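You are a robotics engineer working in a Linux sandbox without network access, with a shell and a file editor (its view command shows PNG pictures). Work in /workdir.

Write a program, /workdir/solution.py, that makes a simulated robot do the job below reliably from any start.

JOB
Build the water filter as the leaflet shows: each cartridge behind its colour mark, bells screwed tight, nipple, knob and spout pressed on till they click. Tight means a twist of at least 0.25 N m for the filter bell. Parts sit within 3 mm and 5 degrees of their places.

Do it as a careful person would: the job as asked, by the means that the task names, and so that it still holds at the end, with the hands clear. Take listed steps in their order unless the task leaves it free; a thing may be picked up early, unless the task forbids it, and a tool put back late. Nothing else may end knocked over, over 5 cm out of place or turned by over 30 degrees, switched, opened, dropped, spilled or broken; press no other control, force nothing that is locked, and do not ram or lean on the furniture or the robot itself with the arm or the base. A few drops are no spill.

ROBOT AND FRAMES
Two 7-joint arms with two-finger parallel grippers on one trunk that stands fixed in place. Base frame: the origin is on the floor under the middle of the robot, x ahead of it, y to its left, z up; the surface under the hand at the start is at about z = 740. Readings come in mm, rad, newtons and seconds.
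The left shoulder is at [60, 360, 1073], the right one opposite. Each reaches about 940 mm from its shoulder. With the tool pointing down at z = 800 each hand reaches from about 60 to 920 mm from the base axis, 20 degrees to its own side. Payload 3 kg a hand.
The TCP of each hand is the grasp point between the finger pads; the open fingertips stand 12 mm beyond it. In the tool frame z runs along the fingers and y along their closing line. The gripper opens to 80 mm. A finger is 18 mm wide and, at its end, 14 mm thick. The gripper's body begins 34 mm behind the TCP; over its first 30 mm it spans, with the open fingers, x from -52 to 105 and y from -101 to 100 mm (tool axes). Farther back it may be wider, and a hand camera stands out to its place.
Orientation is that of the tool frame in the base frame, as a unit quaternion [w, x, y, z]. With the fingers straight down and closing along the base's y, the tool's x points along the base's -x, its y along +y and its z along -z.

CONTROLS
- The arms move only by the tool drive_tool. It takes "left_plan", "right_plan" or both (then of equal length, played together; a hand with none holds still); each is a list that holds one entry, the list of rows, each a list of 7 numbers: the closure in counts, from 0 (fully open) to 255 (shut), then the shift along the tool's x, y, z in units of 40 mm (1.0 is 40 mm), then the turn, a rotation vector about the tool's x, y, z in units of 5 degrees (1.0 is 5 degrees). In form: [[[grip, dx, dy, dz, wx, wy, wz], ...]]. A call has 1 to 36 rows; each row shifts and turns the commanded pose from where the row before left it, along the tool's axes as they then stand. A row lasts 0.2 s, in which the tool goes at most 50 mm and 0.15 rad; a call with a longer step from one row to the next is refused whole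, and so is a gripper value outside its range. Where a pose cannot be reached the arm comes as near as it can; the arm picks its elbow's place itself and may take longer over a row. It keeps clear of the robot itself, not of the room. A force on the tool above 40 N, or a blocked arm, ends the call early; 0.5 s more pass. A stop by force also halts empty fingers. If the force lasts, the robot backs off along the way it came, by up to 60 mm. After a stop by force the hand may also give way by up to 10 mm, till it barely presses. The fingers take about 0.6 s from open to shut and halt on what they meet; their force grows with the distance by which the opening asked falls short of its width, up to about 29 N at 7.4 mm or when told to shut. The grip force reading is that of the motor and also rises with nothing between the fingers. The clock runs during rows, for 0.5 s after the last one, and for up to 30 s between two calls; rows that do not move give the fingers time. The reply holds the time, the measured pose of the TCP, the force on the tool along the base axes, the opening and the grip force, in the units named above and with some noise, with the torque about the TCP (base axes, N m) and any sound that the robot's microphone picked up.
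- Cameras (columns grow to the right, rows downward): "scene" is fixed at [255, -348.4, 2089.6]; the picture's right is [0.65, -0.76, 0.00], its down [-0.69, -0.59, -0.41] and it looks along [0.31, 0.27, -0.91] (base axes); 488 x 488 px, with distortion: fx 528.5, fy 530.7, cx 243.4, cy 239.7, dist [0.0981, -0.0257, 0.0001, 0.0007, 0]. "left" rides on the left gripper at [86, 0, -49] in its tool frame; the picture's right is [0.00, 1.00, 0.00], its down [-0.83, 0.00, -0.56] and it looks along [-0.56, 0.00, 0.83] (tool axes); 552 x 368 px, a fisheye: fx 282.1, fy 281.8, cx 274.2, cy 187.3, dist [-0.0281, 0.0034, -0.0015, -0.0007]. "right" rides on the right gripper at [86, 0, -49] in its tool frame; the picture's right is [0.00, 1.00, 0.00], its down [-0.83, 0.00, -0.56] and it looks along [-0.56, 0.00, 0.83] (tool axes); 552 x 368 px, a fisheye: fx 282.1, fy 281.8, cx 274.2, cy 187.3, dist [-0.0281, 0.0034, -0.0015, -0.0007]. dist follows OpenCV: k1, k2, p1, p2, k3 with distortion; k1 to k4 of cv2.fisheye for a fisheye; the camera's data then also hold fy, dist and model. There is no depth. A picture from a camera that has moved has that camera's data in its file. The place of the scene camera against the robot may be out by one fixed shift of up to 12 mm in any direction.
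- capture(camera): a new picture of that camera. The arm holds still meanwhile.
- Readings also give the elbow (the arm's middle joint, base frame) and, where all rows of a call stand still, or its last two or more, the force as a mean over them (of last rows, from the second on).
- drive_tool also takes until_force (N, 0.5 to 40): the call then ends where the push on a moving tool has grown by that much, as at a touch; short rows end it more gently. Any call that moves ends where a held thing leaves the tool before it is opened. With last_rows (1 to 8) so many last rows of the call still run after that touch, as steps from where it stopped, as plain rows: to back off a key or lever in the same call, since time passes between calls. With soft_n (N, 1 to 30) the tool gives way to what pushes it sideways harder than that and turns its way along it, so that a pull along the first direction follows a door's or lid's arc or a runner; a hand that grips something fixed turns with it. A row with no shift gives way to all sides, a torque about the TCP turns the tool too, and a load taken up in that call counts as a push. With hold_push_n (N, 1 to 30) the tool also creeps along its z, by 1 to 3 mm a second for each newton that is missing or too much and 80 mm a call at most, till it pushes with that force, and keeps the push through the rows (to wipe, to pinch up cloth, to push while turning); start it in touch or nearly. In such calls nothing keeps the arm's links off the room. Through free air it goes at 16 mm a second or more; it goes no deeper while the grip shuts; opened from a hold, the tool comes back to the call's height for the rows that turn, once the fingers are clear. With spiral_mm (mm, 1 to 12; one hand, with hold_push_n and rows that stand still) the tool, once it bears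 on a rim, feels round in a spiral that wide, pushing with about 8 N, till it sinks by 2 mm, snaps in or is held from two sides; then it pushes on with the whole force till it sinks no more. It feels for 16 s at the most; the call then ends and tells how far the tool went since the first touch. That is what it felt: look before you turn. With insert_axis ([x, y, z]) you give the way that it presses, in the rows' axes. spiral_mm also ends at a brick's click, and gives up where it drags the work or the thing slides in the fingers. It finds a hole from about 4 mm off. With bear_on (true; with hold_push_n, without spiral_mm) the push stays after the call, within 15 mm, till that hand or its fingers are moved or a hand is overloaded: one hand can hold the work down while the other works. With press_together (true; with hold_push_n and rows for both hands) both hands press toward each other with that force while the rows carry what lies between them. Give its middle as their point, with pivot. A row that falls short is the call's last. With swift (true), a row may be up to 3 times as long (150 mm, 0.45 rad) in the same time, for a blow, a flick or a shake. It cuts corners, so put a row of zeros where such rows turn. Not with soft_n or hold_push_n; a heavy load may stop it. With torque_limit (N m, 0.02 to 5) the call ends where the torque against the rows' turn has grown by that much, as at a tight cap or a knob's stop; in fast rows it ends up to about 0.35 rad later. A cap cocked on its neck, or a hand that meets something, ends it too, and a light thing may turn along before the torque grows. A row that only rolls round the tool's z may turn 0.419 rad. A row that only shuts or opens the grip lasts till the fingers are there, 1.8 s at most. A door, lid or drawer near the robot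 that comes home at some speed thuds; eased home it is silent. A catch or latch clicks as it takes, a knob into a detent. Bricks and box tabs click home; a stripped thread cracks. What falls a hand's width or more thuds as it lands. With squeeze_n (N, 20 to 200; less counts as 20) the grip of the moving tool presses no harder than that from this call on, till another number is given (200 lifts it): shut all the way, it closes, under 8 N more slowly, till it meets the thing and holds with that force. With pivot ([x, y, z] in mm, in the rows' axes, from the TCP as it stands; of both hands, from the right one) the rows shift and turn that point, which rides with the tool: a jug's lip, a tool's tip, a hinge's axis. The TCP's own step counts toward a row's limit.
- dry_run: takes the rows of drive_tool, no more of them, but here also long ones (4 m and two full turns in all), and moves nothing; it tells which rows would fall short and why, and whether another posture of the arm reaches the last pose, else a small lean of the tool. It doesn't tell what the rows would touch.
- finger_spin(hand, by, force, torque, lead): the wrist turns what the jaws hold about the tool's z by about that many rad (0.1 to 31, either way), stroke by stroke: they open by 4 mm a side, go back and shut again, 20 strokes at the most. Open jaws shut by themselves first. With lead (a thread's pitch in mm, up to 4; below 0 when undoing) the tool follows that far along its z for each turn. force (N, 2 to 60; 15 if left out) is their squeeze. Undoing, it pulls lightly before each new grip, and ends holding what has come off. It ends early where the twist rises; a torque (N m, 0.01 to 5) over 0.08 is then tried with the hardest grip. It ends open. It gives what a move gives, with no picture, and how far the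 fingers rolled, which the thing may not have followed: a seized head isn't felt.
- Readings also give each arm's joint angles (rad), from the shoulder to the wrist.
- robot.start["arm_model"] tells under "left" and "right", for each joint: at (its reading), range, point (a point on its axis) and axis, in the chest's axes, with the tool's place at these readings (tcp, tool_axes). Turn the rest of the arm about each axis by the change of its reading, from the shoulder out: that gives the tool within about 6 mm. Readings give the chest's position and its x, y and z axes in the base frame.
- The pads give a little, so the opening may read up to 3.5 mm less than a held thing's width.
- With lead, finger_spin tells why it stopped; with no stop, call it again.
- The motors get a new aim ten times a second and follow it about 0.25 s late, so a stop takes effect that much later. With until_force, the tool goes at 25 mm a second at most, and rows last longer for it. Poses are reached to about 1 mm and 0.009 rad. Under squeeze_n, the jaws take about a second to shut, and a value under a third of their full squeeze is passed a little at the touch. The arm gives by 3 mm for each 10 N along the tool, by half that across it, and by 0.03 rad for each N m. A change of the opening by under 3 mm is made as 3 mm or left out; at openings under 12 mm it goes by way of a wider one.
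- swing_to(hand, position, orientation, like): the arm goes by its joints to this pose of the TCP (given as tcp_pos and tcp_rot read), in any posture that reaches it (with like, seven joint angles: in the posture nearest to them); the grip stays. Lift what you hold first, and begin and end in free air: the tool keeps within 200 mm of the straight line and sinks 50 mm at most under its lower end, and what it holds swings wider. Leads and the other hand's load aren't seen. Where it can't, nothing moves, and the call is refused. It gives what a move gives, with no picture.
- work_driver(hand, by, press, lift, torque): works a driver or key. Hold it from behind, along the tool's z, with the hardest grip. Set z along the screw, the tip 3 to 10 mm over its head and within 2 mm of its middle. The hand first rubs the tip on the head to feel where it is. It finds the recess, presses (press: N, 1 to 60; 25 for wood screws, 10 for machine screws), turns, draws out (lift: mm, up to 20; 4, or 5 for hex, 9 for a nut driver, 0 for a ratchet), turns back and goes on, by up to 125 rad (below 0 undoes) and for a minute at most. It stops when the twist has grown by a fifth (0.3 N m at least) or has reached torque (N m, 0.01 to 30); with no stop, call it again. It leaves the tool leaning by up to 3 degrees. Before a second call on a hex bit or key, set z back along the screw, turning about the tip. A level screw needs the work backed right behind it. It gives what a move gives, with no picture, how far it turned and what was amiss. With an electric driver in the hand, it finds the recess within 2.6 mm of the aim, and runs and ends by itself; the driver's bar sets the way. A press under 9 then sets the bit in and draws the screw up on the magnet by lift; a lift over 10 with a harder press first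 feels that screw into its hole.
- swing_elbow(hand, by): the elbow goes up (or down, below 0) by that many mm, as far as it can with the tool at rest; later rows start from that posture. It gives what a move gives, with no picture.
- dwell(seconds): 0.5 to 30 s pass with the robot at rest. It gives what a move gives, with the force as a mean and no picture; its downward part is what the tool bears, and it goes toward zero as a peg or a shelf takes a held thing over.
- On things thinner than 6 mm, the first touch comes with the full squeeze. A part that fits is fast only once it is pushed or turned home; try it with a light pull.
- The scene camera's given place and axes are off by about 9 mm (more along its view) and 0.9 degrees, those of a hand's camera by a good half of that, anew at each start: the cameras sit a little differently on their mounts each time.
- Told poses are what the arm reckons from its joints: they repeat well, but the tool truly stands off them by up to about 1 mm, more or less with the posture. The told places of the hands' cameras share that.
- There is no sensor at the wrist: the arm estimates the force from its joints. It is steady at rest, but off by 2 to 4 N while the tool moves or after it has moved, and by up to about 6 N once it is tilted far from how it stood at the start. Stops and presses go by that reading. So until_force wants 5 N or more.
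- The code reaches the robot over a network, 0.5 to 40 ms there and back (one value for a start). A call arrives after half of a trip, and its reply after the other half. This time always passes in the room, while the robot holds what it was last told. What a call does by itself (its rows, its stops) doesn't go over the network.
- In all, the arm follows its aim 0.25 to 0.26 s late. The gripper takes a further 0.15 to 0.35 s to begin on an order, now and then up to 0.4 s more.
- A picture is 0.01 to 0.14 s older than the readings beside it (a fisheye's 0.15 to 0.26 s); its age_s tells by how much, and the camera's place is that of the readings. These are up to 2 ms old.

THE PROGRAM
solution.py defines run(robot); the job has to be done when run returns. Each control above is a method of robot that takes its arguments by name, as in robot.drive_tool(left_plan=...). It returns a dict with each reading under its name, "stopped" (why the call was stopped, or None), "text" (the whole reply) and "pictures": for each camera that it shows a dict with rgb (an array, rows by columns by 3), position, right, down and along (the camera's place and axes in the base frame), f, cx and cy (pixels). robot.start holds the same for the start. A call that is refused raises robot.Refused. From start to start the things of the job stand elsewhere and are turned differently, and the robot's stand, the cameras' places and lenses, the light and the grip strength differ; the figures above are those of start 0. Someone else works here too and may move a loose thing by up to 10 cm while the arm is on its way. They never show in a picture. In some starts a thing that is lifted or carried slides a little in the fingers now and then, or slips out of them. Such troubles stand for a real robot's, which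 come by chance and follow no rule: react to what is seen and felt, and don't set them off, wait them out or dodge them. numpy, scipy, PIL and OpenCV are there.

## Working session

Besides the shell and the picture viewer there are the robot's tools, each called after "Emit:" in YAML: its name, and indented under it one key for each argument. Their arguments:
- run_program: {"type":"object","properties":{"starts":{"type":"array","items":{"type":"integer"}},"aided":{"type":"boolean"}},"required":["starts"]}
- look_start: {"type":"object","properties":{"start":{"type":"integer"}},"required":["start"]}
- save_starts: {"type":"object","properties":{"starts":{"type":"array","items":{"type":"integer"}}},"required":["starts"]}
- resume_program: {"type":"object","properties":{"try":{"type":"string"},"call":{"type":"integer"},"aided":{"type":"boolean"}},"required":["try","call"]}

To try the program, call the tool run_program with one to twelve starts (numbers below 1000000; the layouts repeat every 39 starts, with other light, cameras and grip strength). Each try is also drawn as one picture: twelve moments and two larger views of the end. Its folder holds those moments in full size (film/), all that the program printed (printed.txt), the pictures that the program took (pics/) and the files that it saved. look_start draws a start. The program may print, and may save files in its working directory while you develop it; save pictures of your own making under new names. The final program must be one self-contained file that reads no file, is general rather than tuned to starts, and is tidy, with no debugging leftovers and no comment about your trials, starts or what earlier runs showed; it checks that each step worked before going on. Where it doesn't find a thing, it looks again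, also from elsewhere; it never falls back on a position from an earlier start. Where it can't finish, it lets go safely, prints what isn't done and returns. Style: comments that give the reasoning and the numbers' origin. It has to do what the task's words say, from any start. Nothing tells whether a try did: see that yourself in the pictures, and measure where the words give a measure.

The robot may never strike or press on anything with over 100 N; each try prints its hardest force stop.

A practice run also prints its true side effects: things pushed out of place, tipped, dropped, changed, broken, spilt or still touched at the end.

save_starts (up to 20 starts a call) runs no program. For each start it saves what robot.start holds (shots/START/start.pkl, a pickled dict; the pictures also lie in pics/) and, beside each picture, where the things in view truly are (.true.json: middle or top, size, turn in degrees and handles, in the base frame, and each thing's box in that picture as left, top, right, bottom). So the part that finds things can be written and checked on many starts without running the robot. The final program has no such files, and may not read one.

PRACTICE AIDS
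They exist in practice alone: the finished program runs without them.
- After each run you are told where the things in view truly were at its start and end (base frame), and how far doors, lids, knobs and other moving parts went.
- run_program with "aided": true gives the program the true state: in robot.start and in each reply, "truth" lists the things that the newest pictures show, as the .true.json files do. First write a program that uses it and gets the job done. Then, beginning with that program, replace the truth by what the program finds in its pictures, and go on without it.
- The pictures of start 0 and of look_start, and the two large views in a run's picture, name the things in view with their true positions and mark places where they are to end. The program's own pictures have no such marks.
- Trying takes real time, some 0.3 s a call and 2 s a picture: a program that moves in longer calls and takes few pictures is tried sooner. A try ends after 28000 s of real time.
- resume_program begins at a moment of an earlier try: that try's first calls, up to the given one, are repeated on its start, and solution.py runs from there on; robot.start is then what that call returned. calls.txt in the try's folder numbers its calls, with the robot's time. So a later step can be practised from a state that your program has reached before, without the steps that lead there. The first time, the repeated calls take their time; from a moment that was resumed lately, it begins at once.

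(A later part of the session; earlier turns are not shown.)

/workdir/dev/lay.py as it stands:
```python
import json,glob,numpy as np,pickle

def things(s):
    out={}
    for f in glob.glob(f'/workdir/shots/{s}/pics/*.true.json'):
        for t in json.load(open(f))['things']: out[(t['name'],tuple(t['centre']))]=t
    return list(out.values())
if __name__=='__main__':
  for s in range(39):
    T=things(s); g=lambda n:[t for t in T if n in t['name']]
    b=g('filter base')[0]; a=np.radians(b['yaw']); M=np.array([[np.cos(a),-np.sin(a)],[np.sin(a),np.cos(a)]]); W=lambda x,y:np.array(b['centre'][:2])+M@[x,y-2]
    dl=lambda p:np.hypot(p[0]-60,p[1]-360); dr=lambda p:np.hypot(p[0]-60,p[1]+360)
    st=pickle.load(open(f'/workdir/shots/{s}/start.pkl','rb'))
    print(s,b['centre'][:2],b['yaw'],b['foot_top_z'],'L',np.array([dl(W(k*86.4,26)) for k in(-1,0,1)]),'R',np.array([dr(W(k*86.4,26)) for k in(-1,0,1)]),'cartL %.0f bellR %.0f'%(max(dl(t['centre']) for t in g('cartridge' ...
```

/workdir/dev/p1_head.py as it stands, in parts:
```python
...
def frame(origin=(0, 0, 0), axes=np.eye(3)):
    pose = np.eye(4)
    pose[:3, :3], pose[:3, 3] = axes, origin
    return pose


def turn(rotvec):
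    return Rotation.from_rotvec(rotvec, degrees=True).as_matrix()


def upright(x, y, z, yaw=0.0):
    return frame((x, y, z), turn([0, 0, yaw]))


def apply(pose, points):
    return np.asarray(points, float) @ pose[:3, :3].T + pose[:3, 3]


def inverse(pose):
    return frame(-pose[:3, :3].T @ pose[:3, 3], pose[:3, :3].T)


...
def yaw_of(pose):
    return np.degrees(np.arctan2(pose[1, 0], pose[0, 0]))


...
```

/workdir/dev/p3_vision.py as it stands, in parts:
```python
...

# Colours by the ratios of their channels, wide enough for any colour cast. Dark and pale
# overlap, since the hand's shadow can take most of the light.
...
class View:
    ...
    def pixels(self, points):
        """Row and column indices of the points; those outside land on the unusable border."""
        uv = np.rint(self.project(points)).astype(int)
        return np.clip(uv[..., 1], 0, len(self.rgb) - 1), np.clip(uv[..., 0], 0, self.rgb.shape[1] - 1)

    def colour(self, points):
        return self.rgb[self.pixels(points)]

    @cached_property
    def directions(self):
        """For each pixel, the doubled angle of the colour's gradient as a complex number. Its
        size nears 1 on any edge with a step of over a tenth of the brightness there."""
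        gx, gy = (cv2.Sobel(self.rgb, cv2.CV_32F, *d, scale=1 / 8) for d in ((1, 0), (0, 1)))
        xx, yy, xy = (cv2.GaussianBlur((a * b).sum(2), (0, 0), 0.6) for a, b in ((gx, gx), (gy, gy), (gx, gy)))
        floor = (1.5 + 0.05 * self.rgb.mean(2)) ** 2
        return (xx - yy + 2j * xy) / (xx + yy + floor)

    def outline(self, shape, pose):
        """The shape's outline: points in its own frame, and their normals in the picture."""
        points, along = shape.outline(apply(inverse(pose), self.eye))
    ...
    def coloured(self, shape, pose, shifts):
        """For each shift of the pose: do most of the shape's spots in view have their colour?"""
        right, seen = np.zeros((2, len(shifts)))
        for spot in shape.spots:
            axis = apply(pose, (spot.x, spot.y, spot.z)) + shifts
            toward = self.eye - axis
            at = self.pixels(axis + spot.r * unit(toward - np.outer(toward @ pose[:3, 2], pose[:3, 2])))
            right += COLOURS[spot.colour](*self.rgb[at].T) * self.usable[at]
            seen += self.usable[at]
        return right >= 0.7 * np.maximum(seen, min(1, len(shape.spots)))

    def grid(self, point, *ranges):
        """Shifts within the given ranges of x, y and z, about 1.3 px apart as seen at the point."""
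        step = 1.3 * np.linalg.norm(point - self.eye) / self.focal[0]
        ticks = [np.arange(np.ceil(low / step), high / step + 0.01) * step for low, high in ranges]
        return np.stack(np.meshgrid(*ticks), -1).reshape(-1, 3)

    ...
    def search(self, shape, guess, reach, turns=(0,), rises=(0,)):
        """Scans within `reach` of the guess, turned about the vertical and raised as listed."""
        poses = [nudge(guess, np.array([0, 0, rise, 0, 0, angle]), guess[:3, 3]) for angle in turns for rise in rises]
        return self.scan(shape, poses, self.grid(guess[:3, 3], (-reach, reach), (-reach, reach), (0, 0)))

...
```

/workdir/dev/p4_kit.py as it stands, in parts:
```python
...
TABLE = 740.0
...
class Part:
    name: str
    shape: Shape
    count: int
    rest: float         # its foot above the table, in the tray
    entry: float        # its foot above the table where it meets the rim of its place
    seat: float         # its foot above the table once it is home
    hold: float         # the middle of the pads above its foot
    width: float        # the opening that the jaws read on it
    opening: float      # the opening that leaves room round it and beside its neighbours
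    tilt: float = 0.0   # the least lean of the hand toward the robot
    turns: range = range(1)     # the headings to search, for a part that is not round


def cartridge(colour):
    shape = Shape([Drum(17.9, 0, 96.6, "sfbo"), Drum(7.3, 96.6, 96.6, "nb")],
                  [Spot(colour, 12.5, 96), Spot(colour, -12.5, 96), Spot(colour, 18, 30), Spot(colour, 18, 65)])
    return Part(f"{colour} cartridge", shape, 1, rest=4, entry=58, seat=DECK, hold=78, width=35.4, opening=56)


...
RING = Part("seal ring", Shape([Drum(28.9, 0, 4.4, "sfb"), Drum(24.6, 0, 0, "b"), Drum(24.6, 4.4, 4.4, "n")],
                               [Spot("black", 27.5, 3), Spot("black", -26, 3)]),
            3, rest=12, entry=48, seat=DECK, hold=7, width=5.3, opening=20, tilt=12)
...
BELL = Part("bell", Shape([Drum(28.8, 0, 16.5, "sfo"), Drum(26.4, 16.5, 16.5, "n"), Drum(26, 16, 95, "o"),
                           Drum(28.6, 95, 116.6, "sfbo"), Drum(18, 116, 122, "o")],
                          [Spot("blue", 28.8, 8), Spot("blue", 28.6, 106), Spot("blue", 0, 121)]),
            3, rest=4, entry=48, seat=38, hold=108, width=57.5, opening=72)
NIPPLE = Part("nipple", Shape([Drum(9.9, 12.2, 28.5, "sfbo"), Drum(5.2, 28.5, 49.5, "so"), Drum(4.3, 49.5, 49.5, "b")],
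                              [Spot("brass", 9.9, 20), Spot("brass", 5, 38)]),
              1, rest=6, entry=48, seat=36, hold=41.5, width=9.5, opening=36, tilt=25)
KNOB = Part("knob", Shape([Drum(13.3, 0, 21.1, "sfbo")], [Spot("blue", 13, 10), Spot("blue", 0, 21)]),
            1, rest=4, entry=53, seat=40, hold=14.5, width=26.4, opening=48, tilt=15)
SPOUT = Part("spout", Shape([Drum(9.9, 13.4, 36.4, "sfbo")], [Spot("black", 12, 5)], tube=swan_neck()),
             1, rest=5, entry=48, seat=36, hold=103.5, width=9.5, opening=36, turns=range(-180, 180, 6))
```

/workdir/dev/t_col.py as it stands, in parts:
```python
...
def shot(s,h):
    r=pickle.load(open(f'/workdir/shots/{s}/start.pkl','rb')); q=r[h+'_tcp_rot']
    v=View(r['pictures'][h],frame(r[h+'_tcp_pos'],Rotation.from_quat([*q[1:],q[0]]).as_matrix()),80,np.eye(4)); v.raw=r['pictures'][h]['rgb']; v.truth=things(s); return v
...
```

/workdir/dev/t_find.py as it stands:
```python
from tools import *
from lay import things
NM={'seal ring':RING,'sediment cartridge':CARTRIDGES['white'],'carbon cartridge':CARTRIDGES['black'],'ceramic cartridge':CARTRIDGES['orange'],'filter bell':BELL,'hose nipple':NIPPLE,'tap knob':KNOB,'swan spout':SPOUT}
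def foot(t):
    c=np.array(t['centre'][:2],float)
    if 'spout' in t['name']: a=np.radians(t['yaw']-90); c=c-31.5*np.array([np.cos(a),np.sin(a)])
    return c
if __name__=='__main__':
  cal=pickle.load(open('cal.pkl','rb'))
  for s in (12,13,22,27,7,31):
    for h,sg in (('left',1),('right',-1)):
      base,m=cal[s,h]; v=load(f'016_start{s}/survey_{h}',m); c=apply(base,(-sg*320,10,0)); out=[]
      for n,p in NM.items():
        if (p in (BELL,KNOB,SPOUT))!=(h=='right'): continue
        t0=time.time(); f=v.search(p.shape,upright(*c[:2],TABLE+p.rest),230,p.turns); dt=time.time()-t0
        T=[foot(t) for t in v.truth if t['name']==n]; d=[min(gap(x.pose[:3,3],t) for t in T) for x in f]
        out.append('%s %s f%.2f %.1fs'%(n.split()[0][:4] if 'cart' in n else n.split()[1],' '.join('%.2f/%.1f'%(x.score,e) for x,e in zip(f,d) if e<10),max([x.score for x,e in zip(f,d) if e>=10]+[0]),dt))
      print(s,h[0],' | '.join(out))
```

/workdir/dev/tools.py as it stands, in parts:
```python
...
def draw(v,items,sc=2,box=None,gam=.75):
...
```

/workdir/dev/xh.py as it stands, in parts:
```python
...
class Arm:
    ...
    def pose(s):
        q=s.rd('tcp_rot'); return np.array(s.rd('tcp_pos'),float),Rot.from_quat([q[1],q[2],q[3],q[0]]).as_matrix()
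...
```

```bash
cd /workdir/dev; python3 - <<'E'
s=open('p3_vision.py').read()
a=s.index('# Colours by'); b=s.index('Edges = ')
s=s[:a]+'''# Colours go by the ratios of their channels, wide enough for any colour cast, and by their
# brightness, where 1 is that of the palest tenth of the picture.
COLOURS = {
    "blue": lambda r, g, b: (b > 1.45 * r + 0.03) & (b > 1.1 * g),
    "brass": lambda r, g, b: (b < 0.6 * r) & (g > 0.45 * r) & (g < 1.15 * r),
    "orange": lambda r, g, b: (b < 0.55 * r) & (g < 0.8 * r),
    "white": lambda r, g, b: (g > 0.42) & (b > 0.6 * r) & (np.maximum(g, b) < 1.25 * r),
    "black": lambda r, g, b: (g < 0.42) & (b > 0.5 * r - 0.03) & (np.maximum(g, b) < 1.35 * r + 0.03),
    "dark": lambda r, g, b: (g < 0.68) & (np.maximum(g, b) < 1.22 * r + 0.03),
}

'''+s[b:]
s=s.replace('''    def colour(self, points):
        return self.rgb[self.pixels(points)]
''','''    @cached_property
    def tones(self):
        return self.rgb / np.percentile(self.rgb[self.usable > 0].mean(1), 90)
''').replace("(*self.rgb[at].T)","(*self.tones[at].T)")
open('p3_vision.py','w').write(s)
s=open('p4_kit.py').read()
s=s.replace('''                  [Spot(colour, 12.5, 96), Spot(colour, -12.5, 96), Spot(colour, 18, 30), Spot(colour, 18, 65)])''','''                  [Spot(colour, 18, z) for z in (20, 40, 60, 80)])''')
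s=s.replace('Spot("black", 27.5, 3), Spot("black", -26, 3)','Spot("dark", 27.5, 3), Spot("dark", -26, 3)').replace('Spot("black", 12, 5)','Spot("dark", 12, 5)')
s=s.replace('Spot("brass", 9.9, 20), Spot("brass", 5, 38)','Spot("brass", 9.9, 24), Spot("brass", 5, 38)')
s=s.replace('''    turns: range = range(1)     # the headings to search, for a part that is not round
''','''    sag: float = 0.0    # how far it leans toward its own x, in the tray
    turns: range = range(1)     # the headings to search, for a part that is not round

    def resting(self, x, y, heading):
        return upright(x, y, TABLE + self.rest, heading) @ frame(axes=turn([0, self.sag, 0]))
''').replace("turns=range(-180, 180, 6)","sag=2.5, turns=range(-30, 31, 3)")
open('p4_kit.py','w').write(s)
s=open('t_find.py').read()
s=s.replace("upright(*c[:2],TABLE+p.rest),230,p.turns); dt","p.resting(*c[:2],yaw_of(base)),230,p.turns); f=[x for x in f if (abs(apply(inverse(base),x.pose[:3,3])[:2])>(145,75)).any()]; dt")
open('t_find.py','w').write(s)
E
python3 t_find.py; cat > t_f3.py <<'E'
from t_col import *
R=defaultdict(list)
for s in range(39):
  for h,sg in (('left',1),('right',-1)):
    v=shot(s,h); tb=[t for t in v.truth if t['name']=='filter base'][0]; base=upright(*tb['centre'][:2],740,tb['yaw']); c=apply(base,(-sg*320,10,0))
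    for n,p in NM.items():
        if (p in (BELL,KNOB,SPOUT))!=(h=='right'): continue
        f=v.search(p.shape,p.resting(*c[:2],yaw_of(base)),230,p.turns); f=[x for x in f if (abs(apply(inverse(base),x.pose[:3,3])[:2])>(145,75)).any()]
        T=[foot(t) for t in v.truth if t['name']==n]; d=[min(gap(x.pose[:3,3],t) for t in T) for x in f]
        R[n].append((max([x.score for x,e in zip(f,d) if e<20]+[0]),max([x.score for x,e in zip(f,d) if e>=20]+[0]),s))
for n,a in R.items():
    a=np.array(a); print(n,np.percentile(a[:,0],[0,5,25,50,100]),np.percentile(a[:,1],[50,90,100]),a[a[:,1]>=a[:,0]-.05].tolist() and a[a[:,1]>=a[:,0]-.05].round(2).tolist())
E
time python3 t_f3.py
```

```text
12 l ring 0.82/1.9 0.80/0.9 0.80/0.5 f0.46 0.1s | sedi 0.64/4.2 f0.42 0.1s | carb 0.93/3.4 f0.41 0.0s | cera 0.88/4.2 f0.44 0.0s | nipple 0.76/4.3 f0.52 0.0s
12 r bell 0.85/1.4 0.84/1.5 0.75/1.5 f0.39 0.0s | knob 0.87/1.1 f0.62 0.0s | spout  f0.52 4.9s
13 l ring 0.80/2.2 0.79/1.6 0.77/0.8 f0.47 0.0s | sedi 0.65/5.2 f0.34 0.1s | carb 0.91/4.8 f0.45 0.0s | cera 0.85/3.9 f0.48 0.0s | nipple 0.77/1.4 f0.42 0.0s
13 r bell 0.84/5.8 0.84/5.1 0.84/7.1 f0.25 0.0s | knob 0.84/2.4 f0.46 0.0s | spout 0.62/4.3 f0.36 3.9s
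22 l ring 0.83/1.3 0.81/2.8 0.80/1.3 f0.44 0.1s | sedi 0.66/2.8 f0.34 0.1s | carb 0.92/1.2 f0.40 0.0s | cera 0.87/1.6 f0.40 0.0s | nipple 0.74/0.8 f0.48 0.0s
22 r bell 0.89/1.4 0.84/1.3 0.83/1.6 f0.09 0.0s | knob 0.89/1.3 f0.29 0.0s | spout 0.60/3.7 f0.40 5.8s
27 l ring 0.82/2.9 0.82/1.3 0.80/1.9 f0.42 0.1s | sedi 0.69/4.7 f0.46 0.1s | carb 0.90/5.1 f0.36 0.0s | cera 0.80/4.7 f0.34 0.0s | nipple 0.76/1.8 f0.44 0.0s
27 r bell 0.84/2.6 0.84/2.3 0.83/3.9 f0.13 0.0s | knob 0.79/2.7 f0.42 0.0s | spout 0.66/1.3 f0.33 5.0s
7 l ring 0.84/1.4 0.81/1.4 0.76/0.1 f0.41 0.1s | sedi 0.67/3.2 f0.42 0.1s | carb 0.91/2.9 f0.41 0.0s | cera 0.84/2.4 f0.39 0.0s | nipple 0.78/1.7 f0.45 0.0s
7 r bell 0.86/1.9 0.86/1.7 0.85/1.4 f0.21 0.0s | knob 0.82/1.3 f0.42 0.0s | spout 0.57/2.5 f0.35 3.7s
31 l ring 0.83/0.9 0.81/0.8 0.80/1.7 f0.40 0.0s | sedi 0.59/2.3 f0.46 0.1s | carb 0.90/3.0 f0.37 0.0s | cera 0.72/4.4 f0.26 0.0s | nipple 0.76/2.3 f0.47 0.0s
31 r bell 0.85/2.0 0.84/2.5 0.84/2.2 f0.07 0.0s | knob 0.82/2.0 f0.38 0.0s | spout 0.69/2.7 f0.38 3.8s
seal ring [0.73 0.76 0.79 0.83 0.94] [0.42 0.52 0.65] []
sediment cartridge [0.47 0.51 0.55 0.59 0.69] [0.41 0.59 0.74] [[0.57, 0.67, 1.0], [0.59, 0.54, 3.0], [0.53, 0.54, 11.0], [0.54, 0.59, 14.0], [0.53, 0.59, 15.0], [0.6, 0.58, 18.0], [0.6, 0.56, 27.0], [0.61, 0.74, 32.0], [0.51, 0.6, 35.0]]
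carbon cartridge [0.45 0.85 0.9  0.91 0.95] [0.39 0.67 0.82] [[0.45, 0.82, 35.0]]
ceramic cartridge [0.   0.67 0.82 0.84 0.9 ] [0.39 0.47 0.79] [[0.0, 0.79, 35.0]]
hose nipple [0.49 0.56 0.68 0.72 0.8 ] [0.43 0.48 0.57] [[0.5, 0.55, 3.0], [0.49, 0.57, 10.0]]
filter bell [0.   0.66 0.83 0.85 0.89] [0.3  0.54 0.59] [[0.0, 0.59, 36.0]]
tap knob [0.   0.8  0.83 0.85 0.89] [0.43 0.52 0.81] [[0.0, 0.81, 36.0]]
swan spout [0.   0.4  0.52 0.56 0.68] [0.38 0.57 0.72] [[0.52, 0.72, 5.0], [0.47, 0.48, 10.0], [0.43, 0.56, 19.0], [0.66, 0.63, 27.0], [0.11, 0.23, 32.0], [0.0, 0.59, 36.0]]
real	3m9.608s
user	3m9.562s
sys	0m0.196s
```

```bash
cd /workdir/dev; cat > t_f4.py <<'E'
from t_col import *
ims=[]
for s,h,ps in ((1,'left',[CARTRIDGES['white']]),(32,'left',[CARTRIDGES['white']]),(35,'left',list(CARTRIDGES.values())),(5,'right',[SPOUT]),(36,'right',[SPOUT,KNOB]),(32,'right',[SPOUT])):
    v=shot(s,h); tb=[t for t in v.truth if t['name']=='filter base'][0]; base=upright(*tb['centre'][:2],740,tb['yaw']); c=apply(base,((-1 if h=='left' else 1)*320,10,0)); it=[]
    for p in ps: it+=[(p.shape,x.pose) for x in v.search(p.shape,p.resting(*c[:2],yaw_of(base)),230,p.turns) if (abs(apply(inverse(base),x.pose[:3,3])[:2])>(145,75)).any()][:2]
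    ims.append(draw(v,it,1.3))
grid(ims,2)
E
python3 t_f4.py
```

```text
(no output)
```

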